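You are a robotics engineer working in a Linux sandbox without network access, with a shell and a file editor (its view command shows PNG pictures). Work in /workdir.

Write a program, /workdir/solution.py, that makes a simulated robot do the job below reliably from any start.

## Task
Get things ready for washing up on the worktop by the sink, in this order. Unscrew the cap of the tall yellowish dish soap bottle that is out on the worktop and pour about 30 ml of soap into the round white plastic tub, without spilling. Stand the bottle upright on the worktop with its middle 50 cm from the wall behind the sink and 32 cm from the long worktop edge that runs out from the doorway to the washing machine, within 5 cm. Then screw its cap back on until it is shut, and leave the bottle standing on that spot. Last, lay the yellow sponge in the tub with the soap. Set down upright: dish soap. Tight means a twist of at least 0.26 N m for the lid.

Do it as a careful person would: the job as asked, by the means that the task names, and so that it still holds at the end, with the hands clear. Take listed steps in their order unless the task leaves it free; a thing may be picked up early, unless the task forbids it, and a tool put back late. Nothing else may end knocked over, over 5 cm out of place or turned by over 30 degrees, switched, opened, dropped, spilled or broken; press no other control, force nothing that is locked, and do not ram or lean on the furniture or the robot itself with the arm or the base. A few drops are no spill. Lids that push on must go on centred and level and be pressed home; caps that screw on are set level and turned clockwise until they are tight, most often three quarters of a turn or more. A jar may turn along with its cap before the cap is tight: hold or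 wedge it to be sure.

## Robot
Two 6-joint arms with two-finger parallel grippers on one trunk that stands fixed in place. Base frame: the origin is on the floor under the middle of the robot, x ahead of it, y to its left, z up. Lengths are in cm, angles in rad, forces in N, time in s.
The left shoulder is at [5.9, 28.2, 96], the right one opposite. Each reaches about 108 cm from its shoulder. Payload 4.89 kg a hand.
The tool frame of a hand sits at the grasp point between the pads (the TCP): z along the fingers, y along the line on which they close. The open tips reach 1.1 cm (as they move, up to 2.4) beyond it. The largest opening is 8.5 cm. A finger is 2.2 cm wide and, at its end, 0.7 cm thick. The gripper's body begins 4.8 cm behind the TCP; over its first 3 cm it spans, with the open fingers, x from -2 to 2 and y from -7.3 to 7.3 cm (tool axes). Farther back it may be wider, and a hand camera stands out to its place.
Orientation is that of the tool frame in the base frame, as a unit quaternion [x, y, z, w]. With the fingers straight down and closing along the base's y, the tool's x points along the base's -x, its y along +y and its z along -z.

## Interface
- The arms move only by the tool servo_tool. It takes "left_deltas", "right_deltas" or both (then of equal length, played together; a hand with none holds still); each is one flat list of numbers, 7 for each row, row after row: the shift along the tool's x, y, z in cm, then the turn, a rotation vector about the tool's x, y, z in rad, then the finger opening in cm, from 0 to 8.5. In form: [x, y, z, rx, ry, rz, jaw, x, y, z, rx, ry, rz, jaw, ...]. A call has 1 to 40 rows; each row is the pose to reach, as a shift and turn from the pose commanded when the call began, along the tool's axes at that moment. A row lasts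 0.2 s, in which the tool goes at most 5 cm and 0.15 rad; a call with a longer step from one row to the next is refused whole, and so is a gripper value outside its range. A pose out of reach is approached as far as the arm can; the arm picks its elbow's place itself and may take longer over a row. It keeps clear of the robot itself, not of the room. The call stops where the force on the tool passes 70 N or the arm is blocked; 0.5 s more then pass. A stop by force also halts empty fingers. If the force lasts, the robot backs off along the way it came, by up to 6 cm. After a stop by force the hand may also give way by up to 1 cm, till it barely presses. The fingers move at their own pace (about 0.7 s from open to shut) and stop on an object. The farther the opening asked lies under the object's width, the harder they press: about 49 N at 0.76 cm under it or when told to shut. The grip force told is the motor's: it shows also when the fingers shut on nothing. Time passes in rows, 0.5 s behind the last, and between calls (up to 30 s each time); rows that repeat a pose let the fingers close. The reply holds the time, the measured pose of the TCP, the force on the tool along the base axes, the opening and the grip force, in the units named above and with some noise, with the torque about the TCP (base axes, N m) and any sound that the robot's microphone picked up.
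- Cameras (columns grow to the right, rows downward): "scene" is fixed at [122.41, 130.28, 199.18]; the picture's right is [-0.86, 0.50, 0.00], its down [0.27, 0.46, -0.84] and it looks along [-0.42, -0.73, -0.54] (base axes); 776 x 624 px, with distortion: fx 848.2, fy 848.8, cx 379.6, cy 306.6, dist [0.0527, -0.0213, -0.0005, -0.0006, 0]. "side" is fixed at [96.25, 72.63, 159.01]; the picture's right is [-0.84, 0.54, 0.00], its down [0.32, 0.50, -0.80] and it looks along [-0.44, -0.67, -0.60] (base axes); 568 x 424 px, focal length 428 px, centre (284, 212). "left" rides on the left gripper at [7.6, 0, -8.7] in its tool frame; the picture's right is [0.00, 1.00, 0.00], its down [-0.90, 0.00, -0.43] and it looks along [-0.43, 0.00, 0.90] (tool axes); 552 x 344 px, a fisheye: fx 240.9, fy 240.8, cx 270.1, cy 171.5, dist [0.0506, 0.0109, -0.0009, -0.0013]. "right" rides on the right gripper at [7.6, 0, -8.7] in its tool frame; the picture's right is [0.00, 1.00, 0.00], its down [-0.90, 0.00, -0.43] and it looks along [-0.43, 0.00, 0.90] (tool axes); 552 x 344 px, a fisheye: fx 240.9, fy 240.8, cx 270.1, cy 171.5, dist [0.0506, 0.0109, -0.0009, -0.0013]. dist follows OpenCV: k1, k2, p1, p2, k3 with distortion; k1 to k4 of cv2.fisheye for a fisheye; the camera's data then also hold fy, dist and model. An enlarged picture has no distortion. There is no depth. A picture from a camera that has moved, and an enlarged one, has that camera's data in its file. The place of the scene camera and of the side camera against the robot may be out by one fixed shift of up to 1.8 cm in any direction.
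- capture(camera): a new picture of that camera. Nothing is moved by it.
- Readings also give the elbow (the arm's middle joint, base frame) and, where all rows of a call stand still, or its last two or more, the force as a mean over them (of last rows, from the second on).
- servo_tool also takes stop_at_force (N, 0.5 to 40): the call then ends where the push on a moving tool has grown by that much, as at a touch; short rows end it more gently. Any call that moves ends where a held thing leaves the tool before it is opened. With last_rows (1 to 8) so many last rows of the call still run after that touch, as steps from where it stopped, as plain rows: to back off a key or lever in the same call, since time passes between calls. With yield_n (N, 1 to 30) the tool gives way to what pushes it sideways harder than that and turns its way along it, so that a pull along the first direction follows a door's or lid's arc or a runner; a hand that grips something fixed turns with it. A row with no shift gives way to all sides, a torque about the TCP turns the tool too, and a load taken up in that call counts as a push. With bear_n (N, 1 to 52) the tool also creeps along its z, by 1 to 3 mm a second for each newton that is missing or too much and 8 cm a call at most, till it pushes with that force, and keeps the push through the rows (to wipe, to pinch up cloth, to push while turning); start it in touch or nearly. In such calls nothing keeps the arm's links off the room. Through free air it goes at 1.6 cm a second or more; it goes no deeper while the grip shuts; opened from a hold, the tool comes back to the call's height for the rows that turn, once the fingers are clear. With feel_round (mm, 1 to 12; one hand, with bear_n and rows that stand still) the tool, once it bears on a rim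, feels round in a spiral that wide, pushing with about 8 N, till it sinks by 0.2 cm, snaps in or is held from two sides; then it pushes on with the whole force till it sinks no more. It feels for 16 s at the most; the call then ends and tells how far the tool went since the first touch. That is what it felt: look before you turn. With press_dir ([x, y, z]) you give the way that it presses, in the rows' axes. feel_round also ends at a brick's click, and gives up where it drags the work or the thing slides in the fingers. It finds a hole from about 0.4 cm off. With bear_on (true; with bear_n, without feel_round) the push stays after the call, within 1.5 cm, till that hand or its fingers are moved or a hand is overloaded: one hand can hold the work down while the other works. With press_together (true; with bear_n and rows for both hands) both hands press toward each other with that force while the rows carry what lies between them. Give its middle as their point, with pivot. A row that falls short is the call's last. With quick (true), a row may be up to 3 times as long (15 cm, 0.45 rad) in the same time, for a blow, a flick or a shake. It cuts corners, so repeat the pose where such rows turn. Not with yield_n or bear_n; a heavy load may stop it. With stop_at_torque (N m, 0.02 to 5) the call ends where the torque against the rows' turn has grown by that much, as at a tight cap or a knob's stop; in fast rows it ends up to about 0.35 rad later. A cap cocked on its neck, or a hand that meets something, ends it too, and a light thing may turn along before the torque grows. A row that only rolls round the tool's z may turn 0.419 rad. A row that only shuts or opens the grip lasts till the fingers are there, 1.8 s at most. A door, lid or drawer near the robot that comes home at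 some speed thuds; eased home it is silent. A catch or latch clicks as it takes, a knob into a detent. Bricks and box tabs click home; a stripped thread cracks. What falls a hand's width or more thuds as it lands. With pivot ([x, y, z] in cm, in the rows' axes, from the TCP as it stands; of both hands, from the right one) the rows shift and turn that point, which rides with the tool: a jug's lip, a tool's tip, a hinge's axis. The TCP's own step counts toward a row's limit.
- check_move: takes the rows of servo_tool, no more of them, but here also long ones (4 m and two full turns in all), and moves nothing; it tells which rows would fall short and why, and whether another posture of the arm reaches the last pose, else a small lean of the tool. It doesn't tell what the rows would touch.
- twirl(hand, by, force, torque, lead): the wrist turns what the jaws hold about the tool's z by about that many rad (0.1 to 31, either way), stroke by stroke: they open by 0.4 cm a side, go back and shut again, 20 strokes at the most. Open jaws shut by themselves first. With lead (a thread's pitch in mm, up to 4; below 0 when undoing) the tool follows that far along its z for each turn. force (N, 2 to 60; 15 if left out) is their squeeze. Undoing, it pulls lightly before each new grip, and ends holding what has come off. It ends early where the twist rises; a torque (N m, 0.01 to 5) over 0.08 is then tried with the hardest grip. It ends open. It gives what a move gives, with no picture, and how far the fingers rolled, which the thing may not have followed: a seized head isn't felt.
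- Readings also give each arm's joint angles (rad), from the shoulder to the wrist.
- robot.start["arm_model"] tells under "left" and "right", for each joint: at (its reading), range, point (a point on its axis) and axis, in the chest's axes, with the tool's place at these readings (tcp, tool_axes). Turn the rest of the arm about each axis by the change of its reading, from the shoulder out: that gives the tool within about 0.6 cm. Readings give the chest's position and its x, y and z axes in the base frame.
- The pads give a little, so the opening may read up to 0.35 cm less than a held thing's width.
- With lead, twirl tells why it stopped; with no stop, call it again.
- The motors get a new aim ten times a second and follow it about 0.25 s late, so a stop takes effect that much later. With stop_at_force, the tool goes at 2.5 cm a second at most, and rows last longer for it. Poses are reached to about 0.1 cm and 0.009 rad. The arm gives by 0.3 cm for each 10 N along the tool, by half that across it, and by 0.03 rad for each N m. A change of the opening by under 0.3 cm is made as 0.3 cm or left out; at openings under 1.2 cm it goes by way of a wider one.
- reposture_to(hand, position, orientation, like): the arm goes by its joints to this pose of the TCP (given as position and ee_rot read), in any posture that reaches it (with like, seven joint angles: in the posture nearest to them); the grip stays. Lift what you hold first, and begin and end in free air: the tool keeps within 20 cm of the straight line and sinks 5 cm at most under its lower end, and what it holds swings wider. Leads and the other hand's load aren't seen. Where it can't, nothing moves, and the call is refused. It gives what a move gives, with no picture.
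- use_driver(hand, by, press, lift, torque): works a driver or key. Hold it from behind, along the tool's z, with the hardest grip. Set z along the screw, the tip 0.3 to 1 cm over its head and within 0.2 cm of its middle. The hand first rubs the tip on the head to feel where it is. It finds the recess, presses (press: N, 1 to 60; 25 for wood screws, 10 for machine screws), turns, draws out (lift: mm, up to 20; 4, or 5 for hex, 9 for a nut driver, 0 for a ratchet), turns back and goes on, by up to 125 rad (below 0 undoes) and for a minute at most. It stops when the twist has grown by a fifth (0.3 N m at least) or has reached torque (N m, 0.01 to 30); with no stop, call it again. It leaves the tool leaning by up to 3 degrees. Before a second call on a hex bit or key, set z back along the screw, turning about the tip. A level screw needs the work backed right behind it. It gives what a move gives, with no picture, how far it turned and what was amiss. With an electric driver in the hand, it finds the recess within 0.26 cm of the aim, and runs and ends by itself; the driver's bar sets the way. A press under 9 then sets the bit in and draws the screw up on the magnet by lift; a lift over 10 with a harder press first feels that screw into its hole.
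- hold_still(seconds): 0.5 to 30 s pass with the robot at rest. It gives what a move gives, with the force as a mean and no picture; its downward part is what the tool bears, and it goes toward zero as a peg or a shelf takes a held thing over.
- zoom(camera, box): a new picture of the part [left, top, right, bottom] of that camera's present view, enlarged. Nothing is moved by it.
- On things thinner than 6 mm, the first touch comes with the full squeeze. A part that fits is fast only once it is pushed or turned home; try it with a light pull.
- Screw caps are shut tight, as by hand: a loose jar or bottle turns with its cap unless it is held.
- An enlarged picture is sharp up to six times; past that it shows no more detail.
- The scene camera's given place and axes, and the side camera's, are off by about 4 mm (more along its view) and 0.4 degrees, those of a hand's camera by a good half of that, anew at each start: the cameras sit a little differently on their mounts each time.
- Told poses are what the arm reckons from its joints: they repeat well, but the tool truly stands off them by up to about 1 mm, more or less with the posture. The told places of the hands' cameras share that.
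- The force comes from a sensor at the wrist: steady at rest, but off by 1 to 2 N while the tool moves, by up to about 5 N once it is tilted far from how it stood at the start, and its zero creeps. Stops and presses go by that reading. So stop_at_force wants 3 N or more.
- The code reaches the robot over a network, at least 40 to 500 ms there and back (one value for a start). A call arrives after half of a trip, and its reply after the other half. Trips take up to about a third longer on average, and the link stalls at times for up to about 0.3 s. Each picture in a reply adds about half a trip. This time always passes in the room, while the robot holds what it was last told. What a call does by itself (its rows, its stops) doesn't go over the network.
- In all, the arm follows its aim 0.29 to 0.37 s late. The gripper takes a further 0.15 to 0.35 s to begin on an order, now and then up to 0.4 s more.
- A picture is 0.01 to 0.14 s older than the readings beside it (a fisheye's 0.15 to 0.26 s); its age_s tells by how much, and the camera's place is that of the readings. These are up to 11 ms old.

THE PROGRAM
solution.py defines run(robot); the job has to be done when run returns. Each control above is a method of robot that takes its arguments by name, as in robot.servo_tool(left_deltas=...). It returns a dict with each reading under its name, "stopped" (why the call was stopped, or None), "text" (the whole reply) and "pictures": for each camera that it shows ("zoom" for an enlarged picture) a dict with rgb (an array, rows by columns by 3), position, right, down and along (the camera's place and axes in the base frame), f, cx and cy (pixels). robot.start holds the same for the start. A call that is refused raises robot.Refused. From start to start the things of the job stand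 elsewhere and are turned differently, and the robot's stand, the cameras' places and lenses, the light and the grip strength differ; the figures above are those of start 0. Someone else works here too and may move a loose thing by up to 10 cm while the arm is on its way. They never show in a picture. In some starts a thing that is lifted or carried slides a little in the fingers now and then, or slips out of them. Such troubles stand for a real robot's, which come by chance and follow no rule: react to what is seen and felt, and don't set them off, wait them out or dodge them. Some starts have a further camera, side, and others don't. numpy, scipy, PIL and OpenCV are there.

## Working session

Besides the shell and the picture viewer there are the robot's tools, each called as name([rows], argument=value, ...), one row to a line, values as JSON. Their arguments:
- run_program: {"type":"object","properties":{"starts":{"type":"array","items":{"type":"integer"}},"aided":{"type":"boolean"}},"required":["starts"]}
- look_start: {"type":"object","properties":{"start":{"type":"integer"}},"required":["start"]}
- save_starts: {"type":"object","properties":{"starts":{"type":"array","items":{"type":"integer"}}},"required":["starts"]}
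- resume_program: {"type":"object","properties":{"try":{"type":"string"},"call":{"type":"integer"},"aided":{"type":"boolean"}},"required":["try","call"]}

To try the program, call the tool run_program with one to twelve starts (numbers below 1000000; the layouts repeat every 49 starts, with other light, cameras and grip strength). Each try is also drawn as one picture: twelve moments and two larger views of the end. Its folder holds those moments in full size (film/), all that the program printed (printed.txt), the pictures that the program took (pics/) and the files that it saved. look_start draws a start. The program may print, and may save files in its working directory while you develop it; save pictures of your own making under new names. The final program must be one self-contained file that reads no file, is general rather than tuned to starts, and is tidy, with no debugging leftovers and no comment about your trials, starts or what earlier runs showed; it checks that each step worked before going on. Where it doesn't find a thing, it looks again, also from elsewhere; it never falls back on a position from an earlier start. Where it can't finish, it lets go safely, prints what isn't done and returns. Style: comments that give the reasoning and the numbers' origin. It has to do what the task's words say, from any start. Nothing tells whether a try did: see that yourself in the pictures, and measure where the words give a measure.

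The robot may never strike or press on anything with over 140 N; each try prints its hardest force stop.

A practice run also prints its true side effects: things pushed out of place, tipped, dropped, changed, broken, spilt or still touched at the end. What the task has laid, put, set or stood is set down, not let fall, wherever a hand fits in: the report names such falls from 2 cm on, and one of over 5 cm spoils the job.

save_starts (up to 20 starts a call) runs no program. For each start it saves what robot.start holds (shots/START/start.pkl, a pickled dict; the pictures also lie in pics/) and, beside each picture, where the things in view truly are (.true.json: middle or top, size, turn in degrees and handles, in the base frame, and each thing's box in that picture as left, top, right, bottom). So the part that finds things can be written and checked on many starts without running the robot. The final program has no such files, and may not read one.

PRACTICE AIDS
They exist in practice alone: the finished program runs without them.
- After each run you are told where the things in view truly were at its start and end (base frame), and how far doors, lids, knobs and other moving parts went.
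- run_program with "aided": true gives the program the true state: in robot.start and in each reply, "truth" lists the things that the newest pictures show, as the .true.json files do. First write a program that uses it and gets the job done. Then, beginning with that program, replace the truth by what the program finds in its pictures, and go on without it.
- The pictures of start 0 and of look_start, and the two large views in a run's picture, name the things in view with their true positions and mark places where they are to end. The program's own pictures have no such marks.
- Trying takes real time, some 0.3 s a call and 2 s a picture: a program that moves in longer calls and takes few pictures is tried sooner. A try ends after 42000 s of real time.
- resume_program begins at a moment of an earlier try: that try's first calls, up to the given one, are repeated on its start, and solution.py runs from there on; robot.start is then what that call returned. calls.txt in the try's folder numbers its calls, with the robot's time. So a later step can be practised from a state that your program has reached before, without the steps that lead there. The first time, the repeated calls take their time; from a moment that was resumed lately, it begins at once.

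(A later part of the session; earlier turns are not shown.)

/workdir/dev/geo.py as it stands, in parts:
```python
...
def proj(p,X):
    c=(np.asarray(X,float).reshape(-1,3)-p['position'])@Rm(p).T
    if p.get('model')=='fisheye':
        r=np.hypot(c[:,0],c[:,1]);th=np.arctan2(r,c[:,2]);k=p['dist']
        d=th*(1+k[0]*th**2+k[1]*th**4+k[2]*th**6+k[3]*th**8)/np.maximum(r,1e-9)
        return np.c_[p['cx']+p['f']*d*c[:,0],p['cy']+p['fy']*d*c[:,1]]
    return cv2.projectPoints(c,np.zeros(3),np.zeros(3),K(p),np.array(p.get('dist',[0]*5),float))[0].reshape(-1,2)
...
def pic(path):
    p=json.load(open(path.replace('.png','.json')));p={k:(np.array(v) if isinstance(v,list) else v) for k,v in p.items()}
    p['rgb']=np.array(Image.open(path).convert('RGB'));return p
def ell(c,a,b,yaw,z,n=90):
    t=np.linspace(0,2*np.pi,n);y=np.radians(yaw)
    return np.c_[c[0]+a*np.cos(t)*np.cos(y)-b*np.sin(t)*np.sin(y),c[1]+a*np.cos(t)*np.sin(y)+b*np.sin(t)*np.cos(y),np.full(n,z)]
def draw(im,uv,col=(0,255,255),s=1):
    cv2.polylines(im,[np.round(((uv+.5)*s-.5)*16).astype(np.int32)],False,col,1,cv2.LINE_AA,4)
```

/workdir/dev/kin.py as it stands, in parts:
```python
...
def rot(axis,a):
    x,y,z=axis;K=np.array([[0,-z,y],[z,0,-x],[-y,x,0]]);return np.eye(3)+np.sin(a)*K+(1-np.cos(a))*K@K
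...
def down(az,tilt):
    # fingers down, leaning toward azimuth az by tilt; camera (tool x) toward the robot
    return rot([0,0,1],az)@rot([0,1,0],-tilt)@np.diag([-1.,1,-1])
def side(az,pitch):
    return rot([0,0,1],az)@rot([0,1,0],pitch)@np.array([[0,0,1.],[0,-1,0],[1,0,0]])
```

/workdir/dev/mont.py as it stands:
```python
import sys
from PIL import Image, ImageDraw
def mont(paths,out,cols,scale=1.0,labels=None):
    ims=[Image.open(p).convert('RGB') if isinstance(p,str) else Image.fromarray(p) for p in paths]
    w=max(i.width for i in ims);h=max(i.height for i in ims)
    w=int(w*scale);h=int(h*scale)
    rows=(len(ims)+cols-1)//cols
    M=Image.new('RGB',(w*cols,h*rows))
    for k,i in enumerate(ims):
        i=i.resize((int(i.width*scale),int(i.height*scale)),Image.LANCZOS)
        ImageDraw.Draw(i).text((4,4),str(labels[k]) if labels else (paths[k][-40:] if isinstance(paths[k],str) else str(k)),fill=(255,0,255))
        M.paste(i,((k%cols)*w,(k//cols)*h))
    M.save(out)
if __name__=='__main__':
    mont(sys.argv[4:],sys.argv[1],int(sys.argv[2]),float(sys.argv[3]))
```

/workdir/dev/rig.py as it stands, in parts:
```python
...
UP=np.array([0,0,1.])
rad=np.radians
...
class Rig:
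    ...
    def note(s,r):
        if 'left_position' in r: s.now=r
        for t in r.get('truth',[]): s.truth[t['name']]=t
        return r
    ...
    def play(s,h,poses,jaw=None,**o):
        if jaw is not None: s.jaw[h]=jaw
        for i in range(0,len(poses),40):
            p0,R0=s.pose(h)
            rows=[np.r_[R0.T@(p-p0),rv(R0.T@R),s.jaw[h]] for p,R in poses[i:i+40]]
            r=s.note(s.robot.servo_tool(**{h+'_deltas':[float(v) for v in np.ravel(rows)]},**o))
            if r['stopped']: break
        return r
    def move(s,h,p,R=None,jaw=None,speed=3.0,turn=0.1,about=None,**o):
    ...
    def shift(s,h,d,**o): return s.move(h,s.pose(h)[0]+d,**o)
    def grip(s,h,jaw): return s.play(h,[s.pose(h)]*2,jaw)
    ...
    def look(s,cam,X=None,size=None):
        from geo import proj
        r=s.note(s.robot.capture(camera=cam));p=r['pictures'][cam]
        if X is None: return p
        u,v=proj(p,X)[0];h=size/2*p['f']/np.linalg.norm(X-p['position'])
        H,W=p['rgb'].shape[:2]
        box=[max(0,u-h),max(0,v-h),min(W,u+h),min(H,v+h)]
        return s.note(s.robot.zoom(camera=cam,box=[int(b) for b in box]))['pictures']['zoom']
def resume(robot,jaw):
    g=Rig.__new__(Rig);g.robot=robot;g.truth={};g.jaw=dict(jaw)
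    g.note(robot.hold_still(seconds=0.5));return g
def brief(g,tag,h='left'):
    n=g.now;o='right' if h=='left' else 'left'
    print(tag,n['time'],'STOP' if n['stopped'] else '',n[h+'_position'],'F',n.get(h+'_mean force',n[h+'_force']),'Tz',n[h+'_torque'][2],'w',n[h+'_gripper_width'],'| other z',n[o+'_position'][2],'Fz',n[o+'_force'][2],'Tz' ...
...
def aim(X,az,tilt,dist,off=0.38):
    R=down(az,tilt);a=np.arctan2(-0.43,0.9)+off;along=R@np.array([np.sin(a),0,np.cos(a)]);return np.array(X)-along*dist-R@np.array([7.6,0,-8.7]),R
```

View /tmp/m1.png

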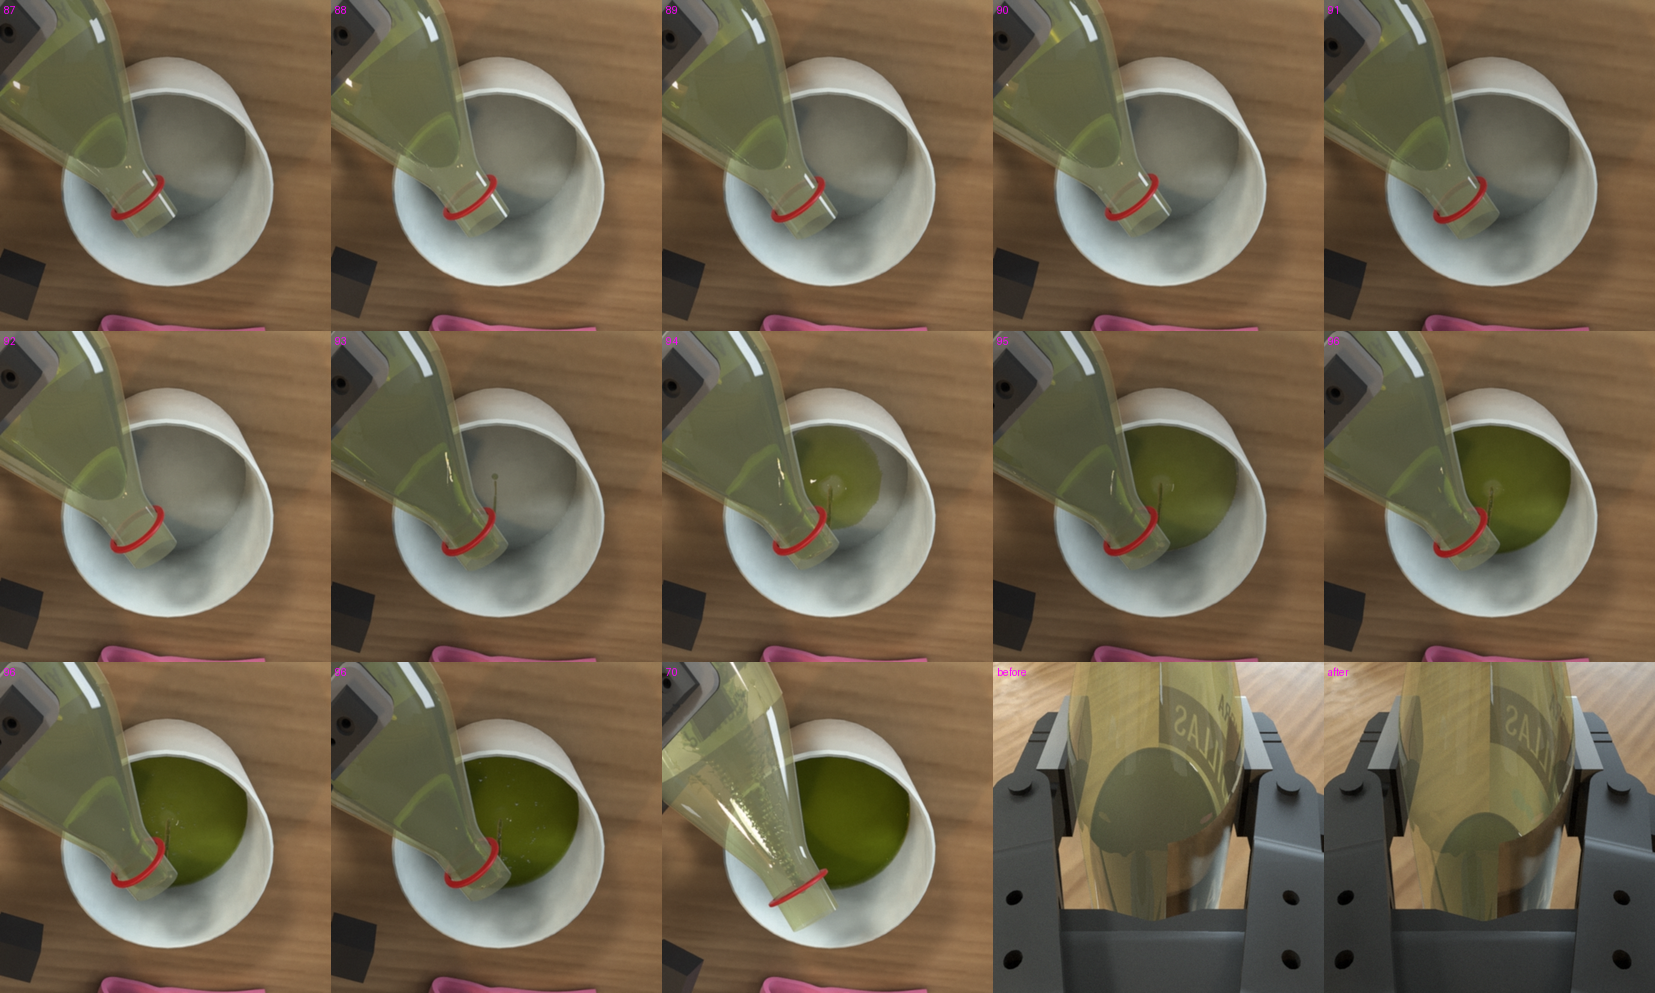

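```bash
cd /workdir/dev; python3 - <<'E'
from geo import *; from kin import *
from mont import mont
import glob
f=sorted(glob.glob('../runs/009_start0/pics/*zoom.png'))
ims=[]
for k,levels in [(0,[8,9]),(27,[4,5,6])]:
    p=pic(f[k]);im=p['rgb'].copy()
    c={0:(57.85,11.56,110.45-11.52),27:(57.73,11.49,110.5-11.52)}[k]
    for h in levels: draw(im,proj(p,ell(c,3.4,1.95,39,c[2]+h)))
    ims.append(im[100:500,80:480])
for k in [1,25]:
    p=pic(f[k]);im=cv2.resize(p['rgb'],None,fx=1.5,fy=1.5,interpolation=cv2.INTER_CUBIC)
    for a,b,z in [(6,5.7,97),(5,4.75,90),(4.8,4.55,90.3)]: draw(im,proj(p,ell((64,3.6),a,b,-30,z)),s=1.5)
    ims.append(im[120:740,130:720])
for k in [2,14,22,26]:
    p=pic(f[k]);ims.append(p['rgb'])
mont(ims,'/tmp/m1.png',4,0.75)
E
```

```text
(no output)
```

View /tmp/m1.png

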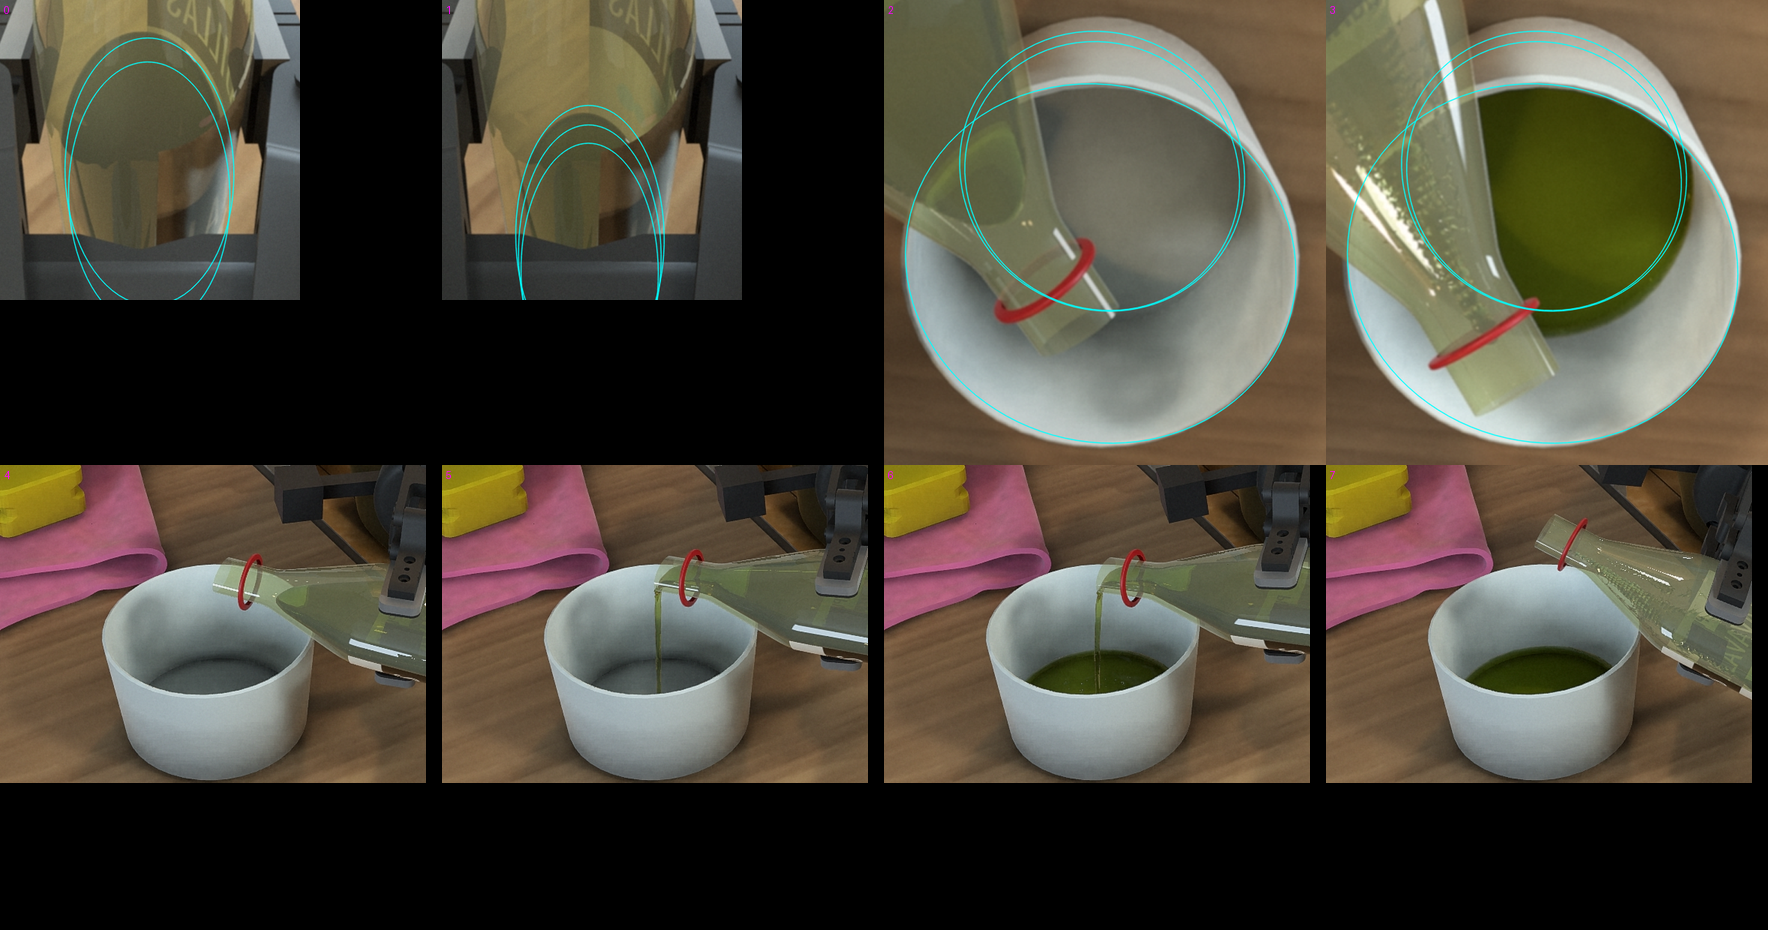

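```bash
cd /workdir/dev; ls ../runs/008_start0/pics/*right.png; python3 - <<'E'
from mont import mont
import glob
f=sorted(glob.glob('../runs/008_start0/pics/*right.png'))
mont(f[-3:-1],'/tmp/m1.png',2,1.3)
E
```

```text
../runs/008_start0/pics/089_right.png
../runs/008_start0/pics/093_right.png
../runs/008_start0/pics/099_right.png
../runs/008_start0/pics/155_right.png
../runs/008_start0/pics/165_right.png
```

View /tmp/m1.png

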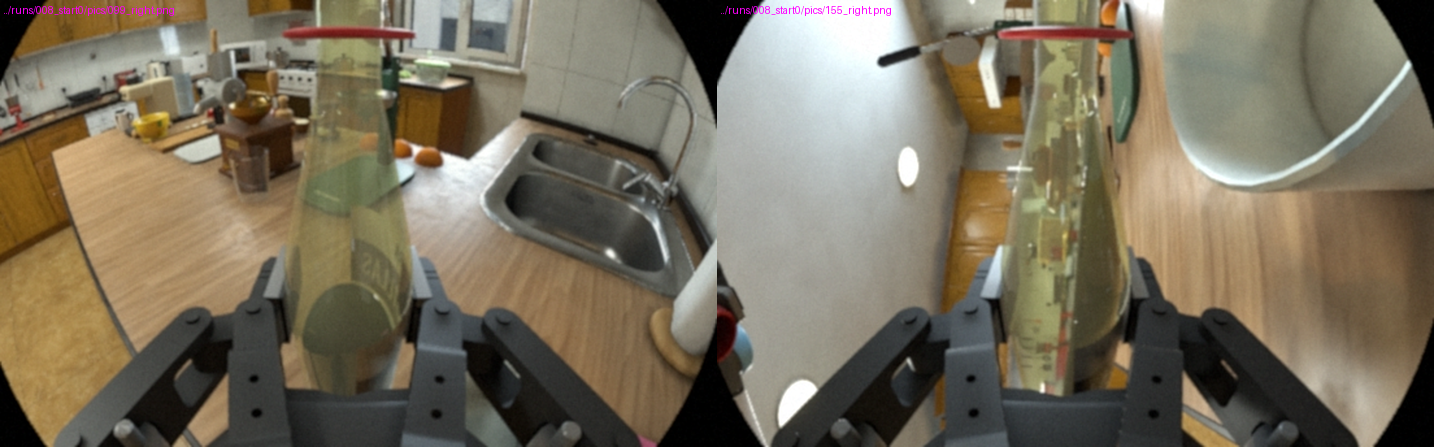

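```bash
cd /workdir
cat > solution.py <<'E'
import sys; sys.path.insert(0,'/workdir/dev')
from rig import *
np.set_printoptions(precision=2,suppress=True)
def run(robot):
    g=resume(robot,{'left':2.0,'right':3.3});T=g.truth
    tub=np.array([64,3.6,97.]);p,R=g.pose('right')
    lip=R.T@(np.array([64.06,30.95,112])-p)
    g.shift('left',UP*14+[-5,10,0])
    phi=np.arctan2(tub[1]+42,tub[0]-6)
    g.shift('right',UP*9,speed=2)
    Rs=side(phi,rad(8));fwd=np.array([np.cos(phi),np.sin(phi),0]);left=np.cross(UP,fwd)
    def pose(th):
        Rt=rot(fwd,rad(th))@Rs
        z=np.interp(th,[0,30,50,70,80],[121,119,113,104,101]);d=np.interp(th,[0,30,70],[10,4,0])
        return np.r_[tub[:2],z]+left*d-Rt@lip,Rt
    def level():
        g.note(robot.hold_still(seconds=2));brief(g,'up','right')
        g.note(robot.zoom(camera='right',box=[190,170,350,330]))
    g.move('right',*pose(0),speed=2);level()
    g.play('right',[pose(t) for t in np.linspace(0,88,30)[1:]]);brief(g,'88','right')
    def snap(th):
        a=robot.zoom(camera='right',box=[400,0,520,120])['pictures']['zoom']['rgb'].astype(float)
        robot.zoom(camera='side',box=[200,180,280,260])
        gr=np.mean(a[...,2]<0.75*a[...,1]);print(th,g.now['time'],round(gr,3));return gr
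    g0=snap(88);on=False
    for th in [90,91,91.5,92,92.5,93,93.5,94]:
        g.play('right',[pose(th)]*2)
        for k in range(3):
            if snap(th)>g0+0.01: on=True;break
            g.note(robot.hold_still(seconds=1.5))
        if on: break
    for k in range(14):
        g.note(robot.hold_still(seconds=0.5 if k<8 else 2.5));snap(th)
    g.play('right',[pose(t) for t in np.linspace(th,0,30)[1:]]);level()
E
```

```text
(no output)
```

resume_program(try="runs/006_start0", call=66)

```text
start 0: the program ran to its end; ended at 250 s after 134 calls; force stops 0; side effects: dish soap is still touched; dish soap/cap is still touched; picture: runs/010_start0/film.png
truly, at the start (base frame, cm): dish soap middle [76.7, 33.0, 101.0], turned -43.0 degrees; food tub middle [64.0, 3.6, 93.5], turned -30.0 degrees; sink side worktop top [74.0, 6.0, 90.0], turned 180.0 degrees; sponge middle [65.0, -23.5, 93.0]
truly, at the end (base frame, cm): dish soap middle [57.7, 11.4, 109.9], turned 46.0 degrees; food tub middle [64.0, 3.6, 93.5], turned -30.0 degrees; sink side worktop top [74.0, 6.0, 90.0], turned 180.0 degrees; sponge middle [65.0, -23.5, 93.0]; lid middle [59.0, 40.9, 129.5], turned 34.0 degrees; cleaning cloth middle [63.5, -21.9, 90.7], its own corners [[73.4, -10.7, 90.4], [71.1, -16.3, 90.8], [61.7, -32.4, 90.2], [71.9, -31.3, 90.3]], 60% lying open; coffee mill crank middle [90.0, 58.2, 109.4], turned to -0.0 degrees (shut 0.0, open 360.0); citrus press lever middle [103.2, 41.0, 126.1], turned to -0.0 degrees (shut 0.0, open 76.0); full kitchen roll middle [79.2, -25.5, 100.7], turned 180.0 degrees; water glass middle [81.0, 53.5, 94.8], turned 180.0 degrees
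truly, parts that move: coffee mill crank turns from 0 (shut) to 360 (open) degrees: -0 at the start, -0 to -0 on the way, -0 at the end; citrus press lever turns from 0 (shut) to 76 (open) degrees: -0 at the start, -0 to -0 on the way, -0 at the end; coffee mill drawer slides from 0 (shut) to 75 (open) mm: -0 at the start, -0 to -0 on the way, -0 at the end
up 134.0  [57.79, 11.49, 110.51] F [-0.85, 0.36, -2.67] Tz -0.16 w 4.2 | other z 130.9 Fz -0.4 Tz -0.01 []
88 140.7  [57.43, 11.91, 100.71] F [-0.6, 0.6, -2.4] Tz -0.17 w 4.2 | other z 130.9 Fz -0.3 Tz -0.01 []
88 140.7 0.005
90 142.2 0.006
90 144.6 0.007
90 147.1 0.006
91 150.6 0.008
91 153.1 0.008
91 155.5 0.009
91.5 159.1 0.008
91.5 161.5 0.008
91.5 163.9 0.008
92 167.5 0.008
92 169.9 0.008
92 172.3 0.008
92.5 175.9 0.009
92.5 178.3 0.009
92.5 180.8 0.009
93 184.3 0.008
93 186.7 0.008
93 189.3 0.008
93.5 192.8 0.009
93.5 195.3 0.009
93.5 197.7 0.009
94 201.2 0.009
94 203.7 0.009
94 206.1 0.009
94 209.7 0.009
94 211.1 0.009
94 212.5 0.009
94 214.0 0.009
94 215.4 0.009
94 216.8 0.009
94 218.3 0.009
94 219.7 0.009
94 223.1 0.009
94 226.6 0.009
94 230.0 0.009
94 233.4 0.009
94 236.9 0.009
94 240.3 0.009
up 249.8  [57.75, 11.42, 110.47] F [-1.31, 0.48, -2.91] Tz -0.21 w 4.2 | other z 130.9 Fz -0.3 Tz 0.03 []
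```

```bash
cd /workdir; python3 - <<'E'
import sys,glob; sys.path.insert(0,'dev')
from mont import mont
from PIL import Image
import numpy as np
f=sorted(glob.glob('runs/010_start0/pics/*zoom.png'))
lab=[l.strip() for l in open('runs/010_start0/printed.txt') if l[0] in '89' and '[' not in l]
a=f[1:-1:2][-18:];b=f[2:-1:2][-18:]
ims=[np.hstack([np.array(Image.open(x).resize((200,200))),np.array(Image.open(y).resize((200,200)))[:,30:170]]) for x,y in zip(a,b)]
ims+=[np.array(Image.open(x).resize((200,200))) for x in (f[0],f[-1])]
mont(ims,'/tmp/m1.png',5,1,labels=lab[-18:]+['b','a'])
E
```

```text
(no output)
```

View /tmp/m1.png

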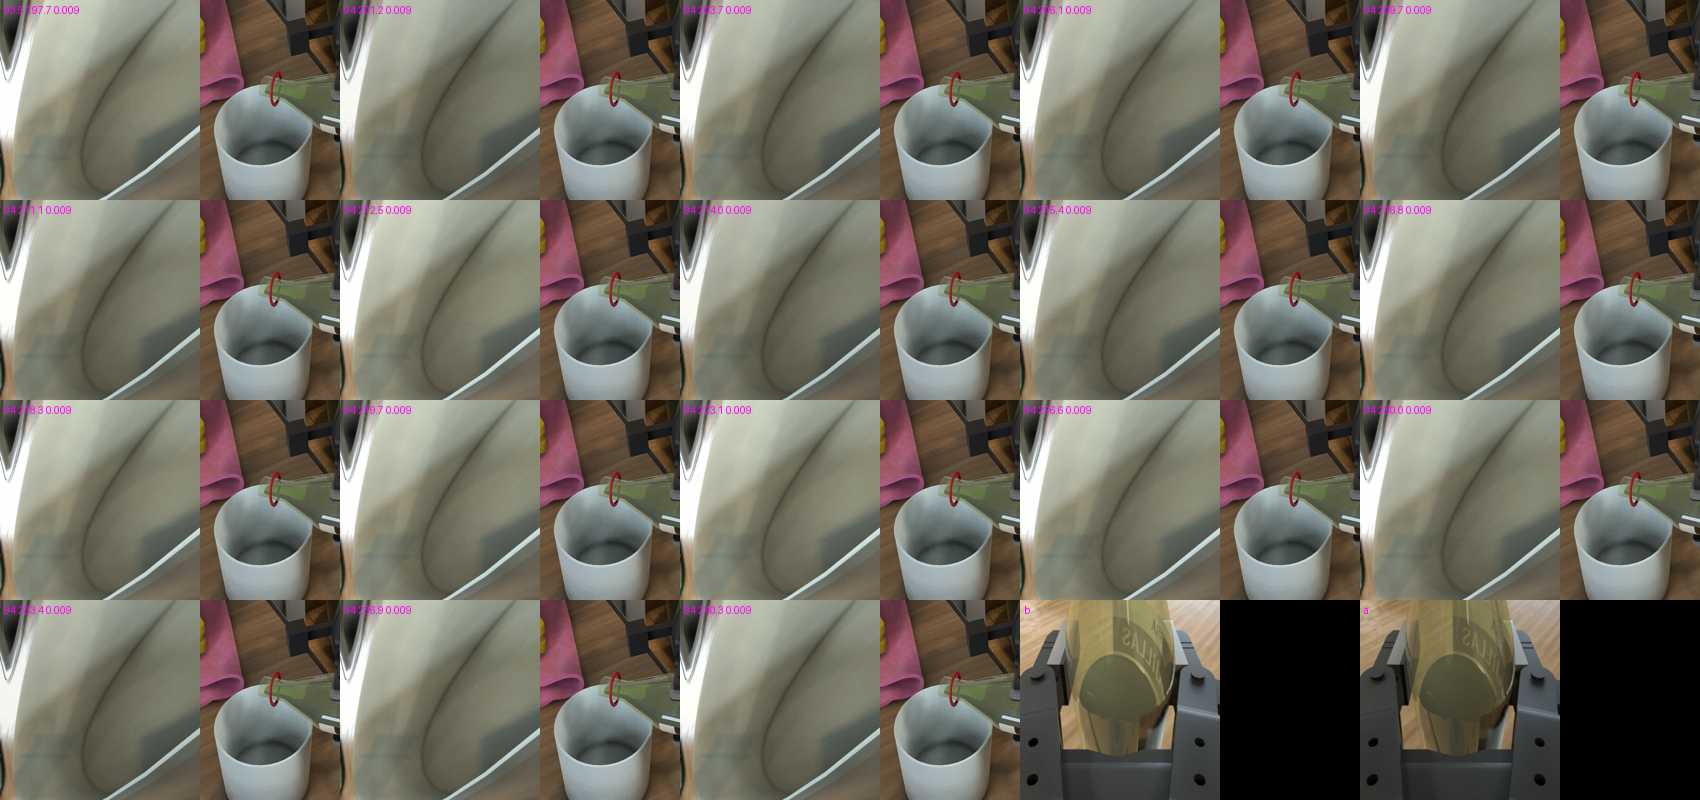

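```bash
cd /workdir; python3 - <<'E'
s=open('solution.py').read()
s=s.replace("gr=np.mean(a[...,2]<0.75*a[...,1]);print(th,g.now['time'],round(gr,3));return gr",
"gr=np.mean(a[...,2]<0.6*a[...,1]);ax=g.pose('right')[1]@R.T@UP;b=T['dish soap'];print(th,g.now['time'],round(gr,3),round(np.degrees(np.arccos(ax[2])),2),b['tilt'],b['yaw'],b['centre'],g.now['right_gripper_width']);return gr")
s=s.replace("a=robot.zoom(camera='right',box=[400,0,520,120])","a=g.note(robot.zoom(camera='right',box=[400,0,520,120]))")
s=s.replace("[90,91,91.5,92,92.5,93,93.5,94]","np.arange(91,104,0.5)").replace("range(3)","range(1)").replace("seconds=1.5","seconds=0.5")
open('solution.py','w').write(s)
E
```

```text
(no output)
```

resume_program(try="runs/006_start0", call=66, aided=true)

```text
start 0: the program ran to its end; ended at 186 s after 61 calls; force stops 0; side effects: dish soap is still touched; dish soap/cap is still touched; picture: runs/011_start0/film.png
truly, at the start (base frame, cm): dish soap middle [76.7, 33.0, 101.0], turned -43.0 degrees; food tub middle [64.0, 3.6, 93.5], turned -30.0 degrees; sink side worktop top [74.0, 6.0, 90.0], turned 180.0 degrees; sponge middle [65.0, -23.5, 93.0]
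truly, at the end (base frame, cm): dish soap middle [57.8, 11.6, 110.0], turned 39.0 degrees; food tub middle [64.0, 3.6, 93.5], turned -30.0 degrees; sink side worktop top [74.0, 6.0, 90.0], turned 180.0 degrees; sponge middle [65.0, -23.5, 93.0]; lid middle [59.0, 40.9, 129.5], turned 34.0 degrees; cleaning cloth middle [63.5, -21.9, 90.7], its own corners [[73.4, -10.7, 90.4], [71.1, -16.3, 90.8], [61.7, -32.4, 90.2], [71.9, -31.3, 90.3]], 60% lying open; coffee mill crank middle [90.0, 58.2, 109.4], turned to -0.0 degrees (shut 0.0, open 360.0); citrus press lever middle [103.2, 41.0, 126.1], turned to -0.0 degrees (shut 0.0, open 76.0); water glass middle [81.0, 53.5, 94.8], turned 180.0 degrees; full kitchen roll middle [79.2, -25.5, 100.7], turned 180.0 degrees
truly, parts that move: coffee mill crank turns from 0 (shut) to 360 (open) degrees: -0 at the start, -0 to -0 on the way, -0 at the end; citrus press lever turns from 0 (shut) to 76 (open) degrees: -0 at the start, -0 to -0 on the way, -0 at the end; coffee mill drawer slides from 0 (shut) to 75 (open) mm: -0 at the start, -0 to -0 on the way, -0 at the end
up 134.0  [57.79, 11.48, 110.51] F [-0.45, 0.53, -2.92] Tz -0.13 w 4.24 | other z 130.95 Fz -0.9 Tz -0.01 []
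88 140.7  [57.5, 11.86, 100.67] F [-0.6, 0.6, -2.3] Tz -0.16 w 4.24 | other z 130.95 Fz -0.7 Tz -0.01 []
88 140.7 0.001 88.17 88 38.0 [57.2, 12.3, 100.6] 4.24
91.0 142.2 0.001 91.11 91 38.0 [57.2, 12.3, 101.3] 4.24
91.5 144.7 0.152 91.43 92 37.0 [57.2, 12.2, 101.3] 4.24
91.5 146.2 0.186 91.43 92 37.0 [57.2, 12.2, 101.3] 4.24
91.5 147.6 0.208 91.43 92 37.0 [57.2, 12.2, 101.3] 4.24
91.5 149.0 0.228 91.43 92 37.0 [57.2, 12.2, 101.3] 4.24
91.5 150.5 0.257 91.43 92 37.0 [57.2, 12.2, 101.3] 4.24
91.5 151.9 0.27 91.43 92 37.0 [57.2, 12.2, 101.3] 4.24
91.5 153.3 0.298 91.43 92 37.0 [57.2, 12.2, 101.3] 4.24
91.5 154.8 0.31 91.43 92 37.0 [57.2, 12.2, 101.3] 4.24
91.5 156.2 0.303 91.43 92 37.0 [57.2, 12.2, 101.3] 4.24
91.5 159.6 0.326 91.43 92 37.0 [57.2, 12.2, 101.3] 4.24
91.5 163.1 0.333 91.43 92 37.0 [57.2, 12.2, 101.3] 4.24
91.5 166.5 0.33 91.43 92 37.0 [57.2, 12.2, 101.3] 4.24
91.5 169.9 0.33 91.43 92 37.0 [57.2, 12.2, 101.3] 4.24
91.5 173.4 0.329 91.43 92 37.0 [57.2, 12.2, 101.3] 4.24
91.5 176.8 0.33 91.43 92 37.0 [57.2, 12.2, 101.3] 4.24
up 186.3  [57.8, 11.54, 110.54] F [-0.19, 0.13, -2.59] Tz -0.05 w 4.24 | other z 130.95 Fz -0.6 Tz -0.02 []
```

```bash
cd /workdir; head -12 runs/011_start0/printed.txt; python3 - <<'E'
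import sys,glob; sys.path.insert(0,'dev')
from mont import mont
from PIL import Image
import numpy as np
f=sorted(glob.glob('runs/011_start0/pics/*zoom.png'))
lab=[l[:12] for l in open('runs/011_start0/printed.txt') if l[0] in '891' and 'F' not in l]
a=f[1:-1:2][-18:];b=f[2:-1:2][-18:]
ims=[np.hstack([np.array(Image.open(x).resize((200,200))),np.array(Image.open(y).resize((268,200)))[:,64:204]]) for x,y in zip(a,b)]
ims+=[np.array(Image.open(x).resize((200,200))) for x in (f[0],f[-1])]
mont(ims,'/tmp/m1.png',5,1,labels=lab[-18:]+['b','a'])
E
```

```text
up 134.0  [57.79, 11.48, 110.51] F [-0.45, 0.53, -2.92] Tz -0.13 w 4.24 | other z 130.95 Fz -0.9 Tz -0.01 []
88 140.7  [57.5, 11.86, 100.67] F [-0.6, 0.6, -2.3] Tz -0.16 w 4.24 | other z 130.95 Fz -0.7 Tz -0.01 []
88 140.7 0.001 88.17 88 38.0 [57.2, 12.3, 100.6] 4.24
91.0 142.2 0.001 91.11 91 38.0 [57.2, 12.3, 101.3] 4.24
91.5 144.7 0.152 91.43 92 37.0 [57.2, 12.2, 101.3] 4.24
91.5 146.2 0.186 91.43 92 37.0 [57.2, 12.2, 101.3] 4.24
91.5 147.6 0.208 91.43 92 37.0 [57.2, 12.2, 101.3] 4.24
91.5 149.0 0.228 91.43 92 37.0 [57.2, 12.2, 101.3] 4.24
91.5 150.5 0.257 91.43 92 37.0 [57.2, 12.2, 101.3] 4.24
91.5 151.9 0.27 91.43 92 37.0 [57.2, 12.2, 101.3] 4.24
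91.5 153.3 0.298 91.43 92 37.0 [57.2, 12.2, 101.3] 4.24
91.5 154.8 0.31 91.43 92 37.0 [57.2, 12.2, 101.3] 4.24
```

View /tmp/m1.png

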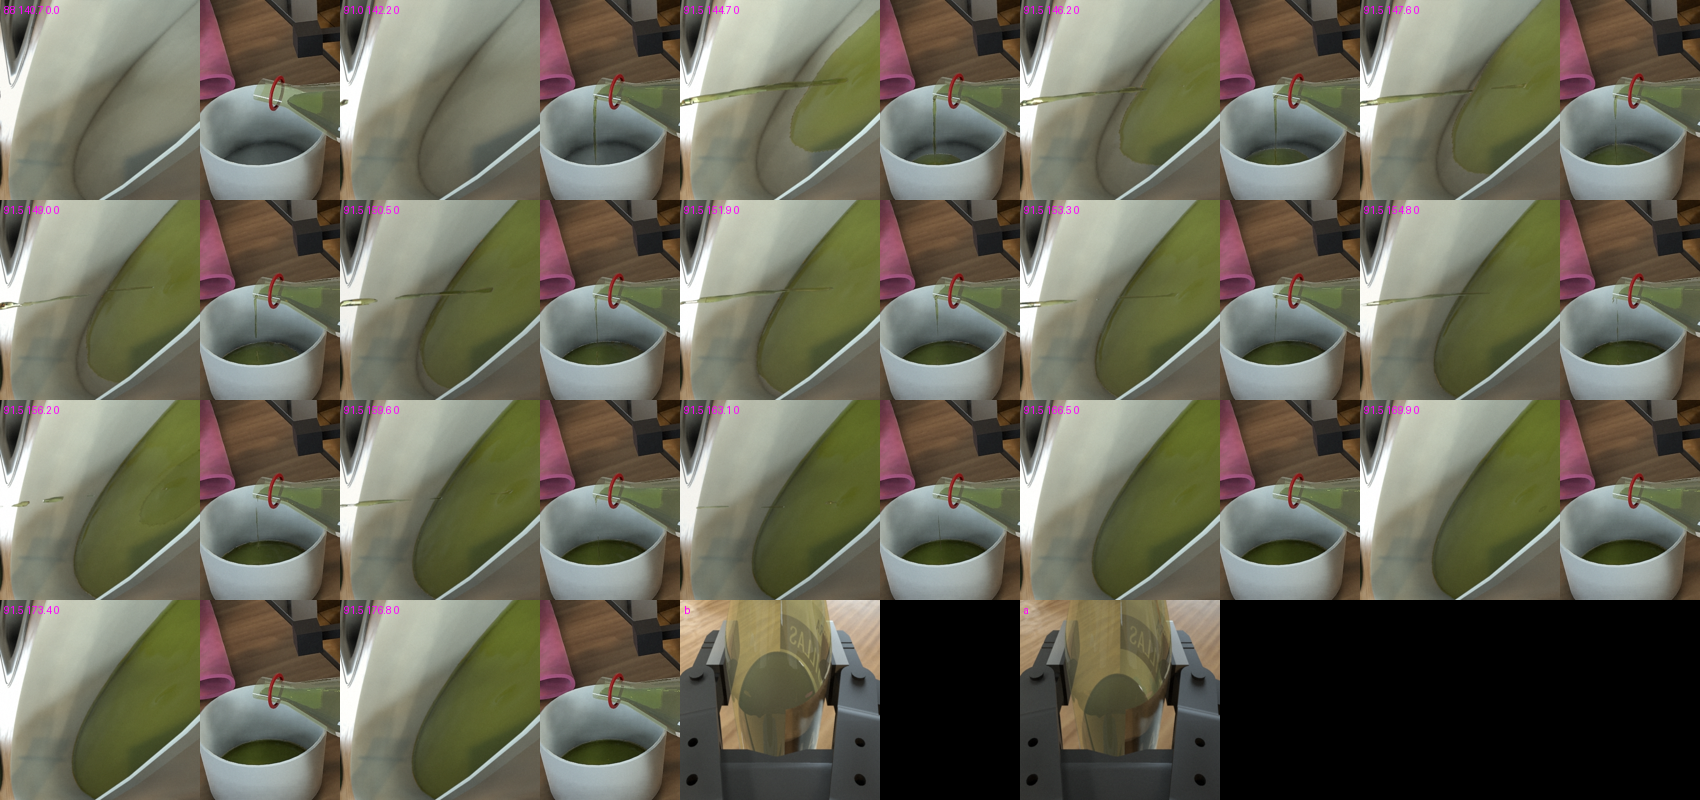

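```bash
cd /workdir; python3 - <<'E'
import sys,glob; sys.path.insert(0,'dev')
from mont import mont
from PIL import Image
import numpy as np
Z=lambda r:sorted(glob.glob(f'runs/{r}_start0/pics/*zoom.png'))
a=[Z('009')[0],Z('010')[0],Z('011')[0],Z('011')[-1]]
ims=[np.array(Image.open(x))[80:380,110:450] for x in a]
f=Z('010')[2:-1:2]
ims+=[np.array(Image.open(f[k]))[60:360,170:510] for k in (3,6,12,24)]
mont(ims,'/tmp/m1.png',4,1.2,labels=['009','010','011','011 after','010 90','91','92','94'])
E
diff <(cut -d' ' -f2- runs/010_start0/calls.txt | head -72) <(cut -d' ' -f2- runs/011_start0/calls.txt | head -72) | head; head -3 runs/010_start0/calls.txt
```

```text
1 4.5 s servo_tool
2 4.7 s capture
3 7.1 s servo_tool
```

View /tmp/m1.png

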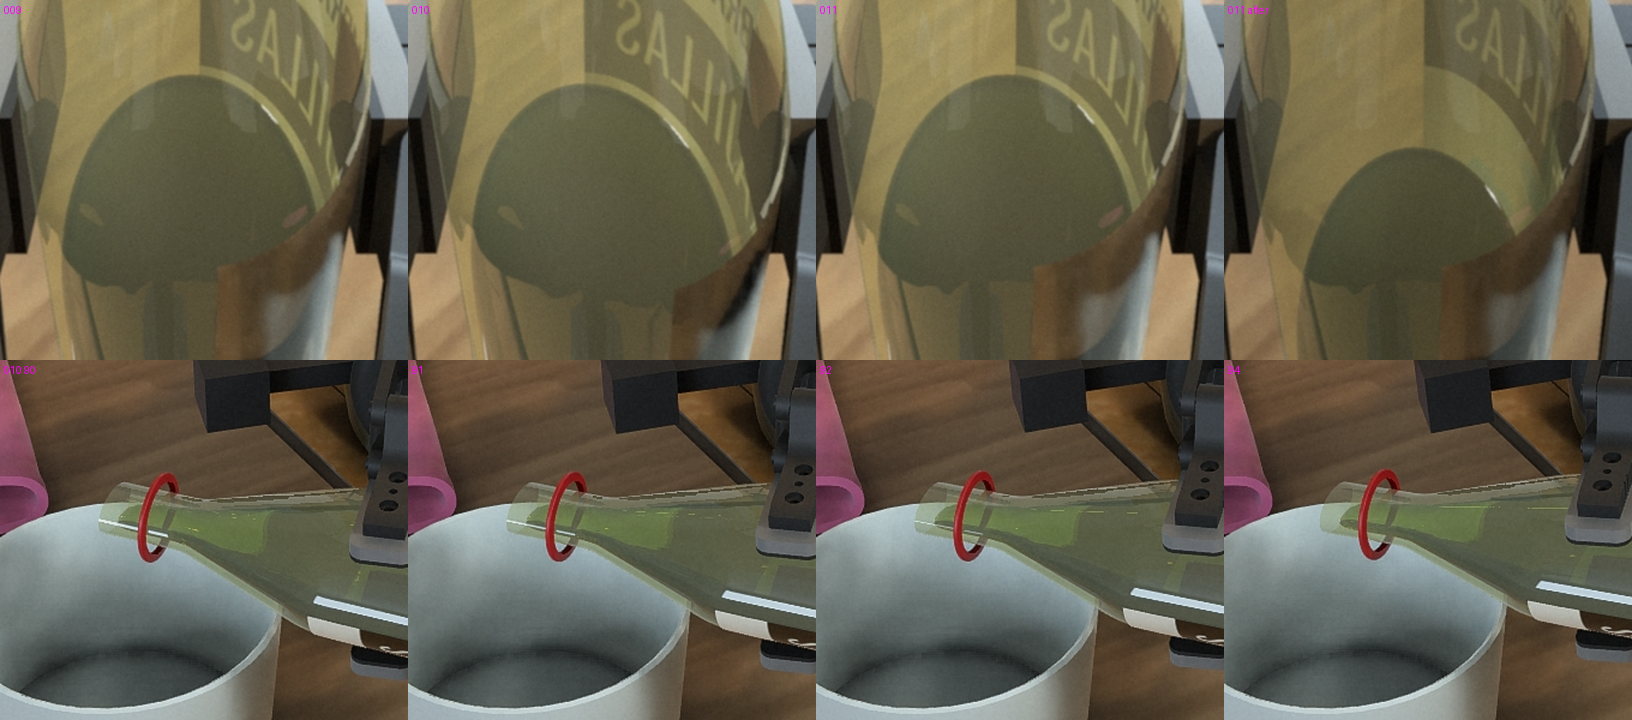

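```bash
cd /workdir
cat > solution.py <<'E'
import sys; sys.path.insert(0,'/workdir/dev')
from rig import *
np.set_printoptions(precision=2,suppress=True)
def run(robot):
    g=Rig(robot);T=g.truth
    S=np.array(T['sponge']['centre']);tub=np.array(T['food tub']['centre'])
    g.move('right',[22,-28,135],down(0,0))
    R=down(rad(-90),rad(15))
    g.move('left',[55,5,125],R)
    g.move('left',*aim(S,rad(-90),rad(15),28));g.look('left');g.look('left',S,16)
    P=np.r_[S[:2],94.3]
    g.move('left',P-R[:,2]*8,R);g.look('left')
    g.move('left',P,R,speed=0.5,stop_at_force=5);brief(g,'down')
    for w in [6,5.5,5,4.5,4]:
        g.grip('left',w);brief(g,w);print(g.now['left_grip_force'])
    g.look('left');g.look('side',S,18)
    g.shift('left',UP*12,speed=1.5);brief(g,'up');g.look('left');print(T['sponge'])
    R2=down(rad(-30),rad(15))
    g.move('left',np.r_[tub[:2],106],R2);g.look('left');g.look('side',tub+[0,0,5],22);print(T['sponge'])
    for z in [98,96,95,94,93.3]:
        g.move('left',np.r_[tub[:2],z],R2,speed=0.4,stop_at_force=4);brief(g,z)
        g.look('side',tub+[0,0,3],20);print(T['sponge'],T['food tub']['centre'])
        if g.now['stopped']: break
    g.grip('left',6.3);brief(g,'open');g.look('side',tub+[0,0,3],20)
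    g.shift('left',-R2[:,2]*10,speed=1);g.look('left',tub,18);g.look('side',tub+[0,0,3],20);print(T['sponge'])
E
```

```text
(no output)
```

run_program(starts=[0], aided=true)

```text
start 0: the program ran to its end; ended at 60 s after 43 calls; force stops 0; side effects: food tub was pushed out of place; food tub is still touched; sponge is still touched; picture: runs/012_start0/film.png
truly, at the start (base frame, cm): dish soap middle [76.7, 33.0, 101.0], turned -43.0 degrees; food tub middle [64.0, 3.6, 93.5], turned -30.0 degrees; sink side worktop top [74.0, 6.0, 90.0], turned 180.0 degrees; sponge middle [65.0, -23.5, 93.0]
truly, at the end (base frame, cm): dish soap middle [76.7, 33.0, 101.0], turned -43.0 degrees; food tub middle [61.7, 5.0, 102.8], turned -30.0 degrees; sink side worktop top [74.0, 6.0, 90.0], turned 180.0 degrees; sponge middle [61.8, 5.0, 102.3]; cleaning cloth middle [63.5, -21.9, 90.7], its own corners [[73.4, -10.6, 90.4], [71.1, -16.2, 90.8], [61.7, -32.4, 90.2], [71.9, -31.3, 90.3]], 60% lying open; lid middle [76.7, 33.0, 111.5], turned -43.0 degrees; full kitchen roll middle [79.2, -25.5, 100.7], turned 180.0 degrees; thin kitchen roll middle [92.4, -21.2, 102.3], turned 180.0 degrees; roll holder middle [90.5, -21.2, 103.7], turned 180.0 degrees
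truly, parts that move: spray trigger turns from 0 (shut) to 20 (open) degrees: -0 at the start, -0 to -0 on the way, -0 at the end
down 20.3  [64.98, -23.52, 94.26] F [-1.4, 1.0, -0.5] Tz 0.04 w 8.51 | other z 134.95 Fz -0.4 Tz 0.0 []
6 21.8  [64.98, -23.52, 94.24] F [-1.4, 0.78, -0.27] Tz 0.05 w 6.04 | other z 134.95 Fz -0.5 Tz 0.01 []
0.9
5.5 23.3  [64.98, -23.52, 94.27] F [-1.16, 0.5, 0.56] Tz 0.04 w 5.53 | other z 134.95 Fz -0.5 Tz 0.0 []
2.7
5 24.9  [64.98, -23.5, 94.32] F [-0.93, 0.5, 1.22] Tz 0.03 w 5.0 | other z 134.95 Fz -0.7 Tz 0.01 []
3.9
4.5 26.4  [64.98, -23.49, 94.32] F [-0.87, 0.63, 2.03] Tz 0.04 w 4.52 | other z 134.95 Fz -0.5 Tz 0.01 []
6.3
4 28.5  [64.98, -23.47, 94.42] F [-0.79, 0.37, 2.42] Tz 0.03 w 4.05 | other z 134.95 Fz -0.4 Tz 0.0 []
7.8
up 32.1  [65.03, -23.44, 106.23] F [-1.1, -0.4, -1.1] Tz 0.03 w 4.05 | other z 134.95 Fz -0.6 Tz 0.0 []
{'name': 'sponge', 'centre': [65.0, -23.5, 104.4], 'corners': [[62.1, -28.2, 103.7], [68.0, -28.1, 102.8], [68.0, -18.8, 103.5], [62.1, -18.9, 103.6]], 'top_z': 106.4}
{'name': 'sponge', 'centre': [64.0, 3.5, 104.2], 'corners': [[66.6, -1.3, 103.4], [69.5, 3.8, 102.6], [61.3, 8.4, 104.8], [58.5, 3.2, 103.3]], 'top_z': 106.1}
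98 43.0  [64.01, 3.54, 98.06] F [-0.4, -0.7, 0.9] Tz 0.04 w 4.05 | other z 134.95 Fz -0.8 Tz 0.0 []
{'name': 'sponge', 'centre': [64.1, 3.5, 96.3], 'corners': [[66.7, -1.3, 97.2], [69.5, 3.9, 95.7], [61.5, 8.4, 97.0], [58.6, 3.3, 97.1]], 'top_z': 98.3} [64.1, 3.5, 93.5]
96 45.7  [64.04, 3.65, 96.02] F [-0.6, -0.4, 2.9] Tz 0.01 w 4.05 | other z 134.95 Fz -0.7 Tz 0.0 []
{'name': 'sponge', 'centre': [64.1, 3.6, 94.5], 'corners': [[66.6, -1.1, 95.3], [69.4, 4.0, 95.4], [61.6, 8.3, 95.5], [58.8, 3.3, 95.3]], 'top_z': 96.5} [64.1, 3.5, 93.5]
95 47.5  [63.97, 3.62, 95.08] F [-0.4, -0.3, 3.3] Tz 0.03 w 4.05 | other z 134.95 Fz -0.7 Tz 0.01 []
{'name': 'sponge', 'centre': [64.1, 3.6, 93.6], 'corners': [[66.6, -1.1, 94.5], [69.4, 4.0, 94.5], [61.7, 8.3, 94.8], [58.8, 3.2, 94.7]], 'top_z': 95.8} [64.1, 3.5, 93.5]
94 49.5 STOP [64.02, 3.61, 94.47] F [0.1, 0.2, 3.0] Tz -0.01 w 4.05 | other z 134.95 Fz -0.6 Tz 0.01 []
{'name': 'sponge', 'centre': [64.1, 3.6, 93.0], 'corners': [[66.5, -1.1, 94.0], [69.3, 4.0, 94.0], [61.7, 8.3, 94.0], [58.8, 3.3, 94.0]], 'top_z': 95.0} [64.1, 3.6, 93.5]
open 55.7  [64.05, 3.63, 94.65] F [-0.32, -0.93, 5.51] Tz 0.05 w 4.6 | other z 134.95 Fz -0.8 Tz 0.01 []
{'name': 'sponge', 'centre': [61.8, 5.0, 102.3], 'corners': [[64.4, 0.6, 103.5], [67.0, 5.4, 103.7], [59.2, 9.7, 104.1], [56.4, 4.7, 104.0]], 'top_z': 104.3}
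```

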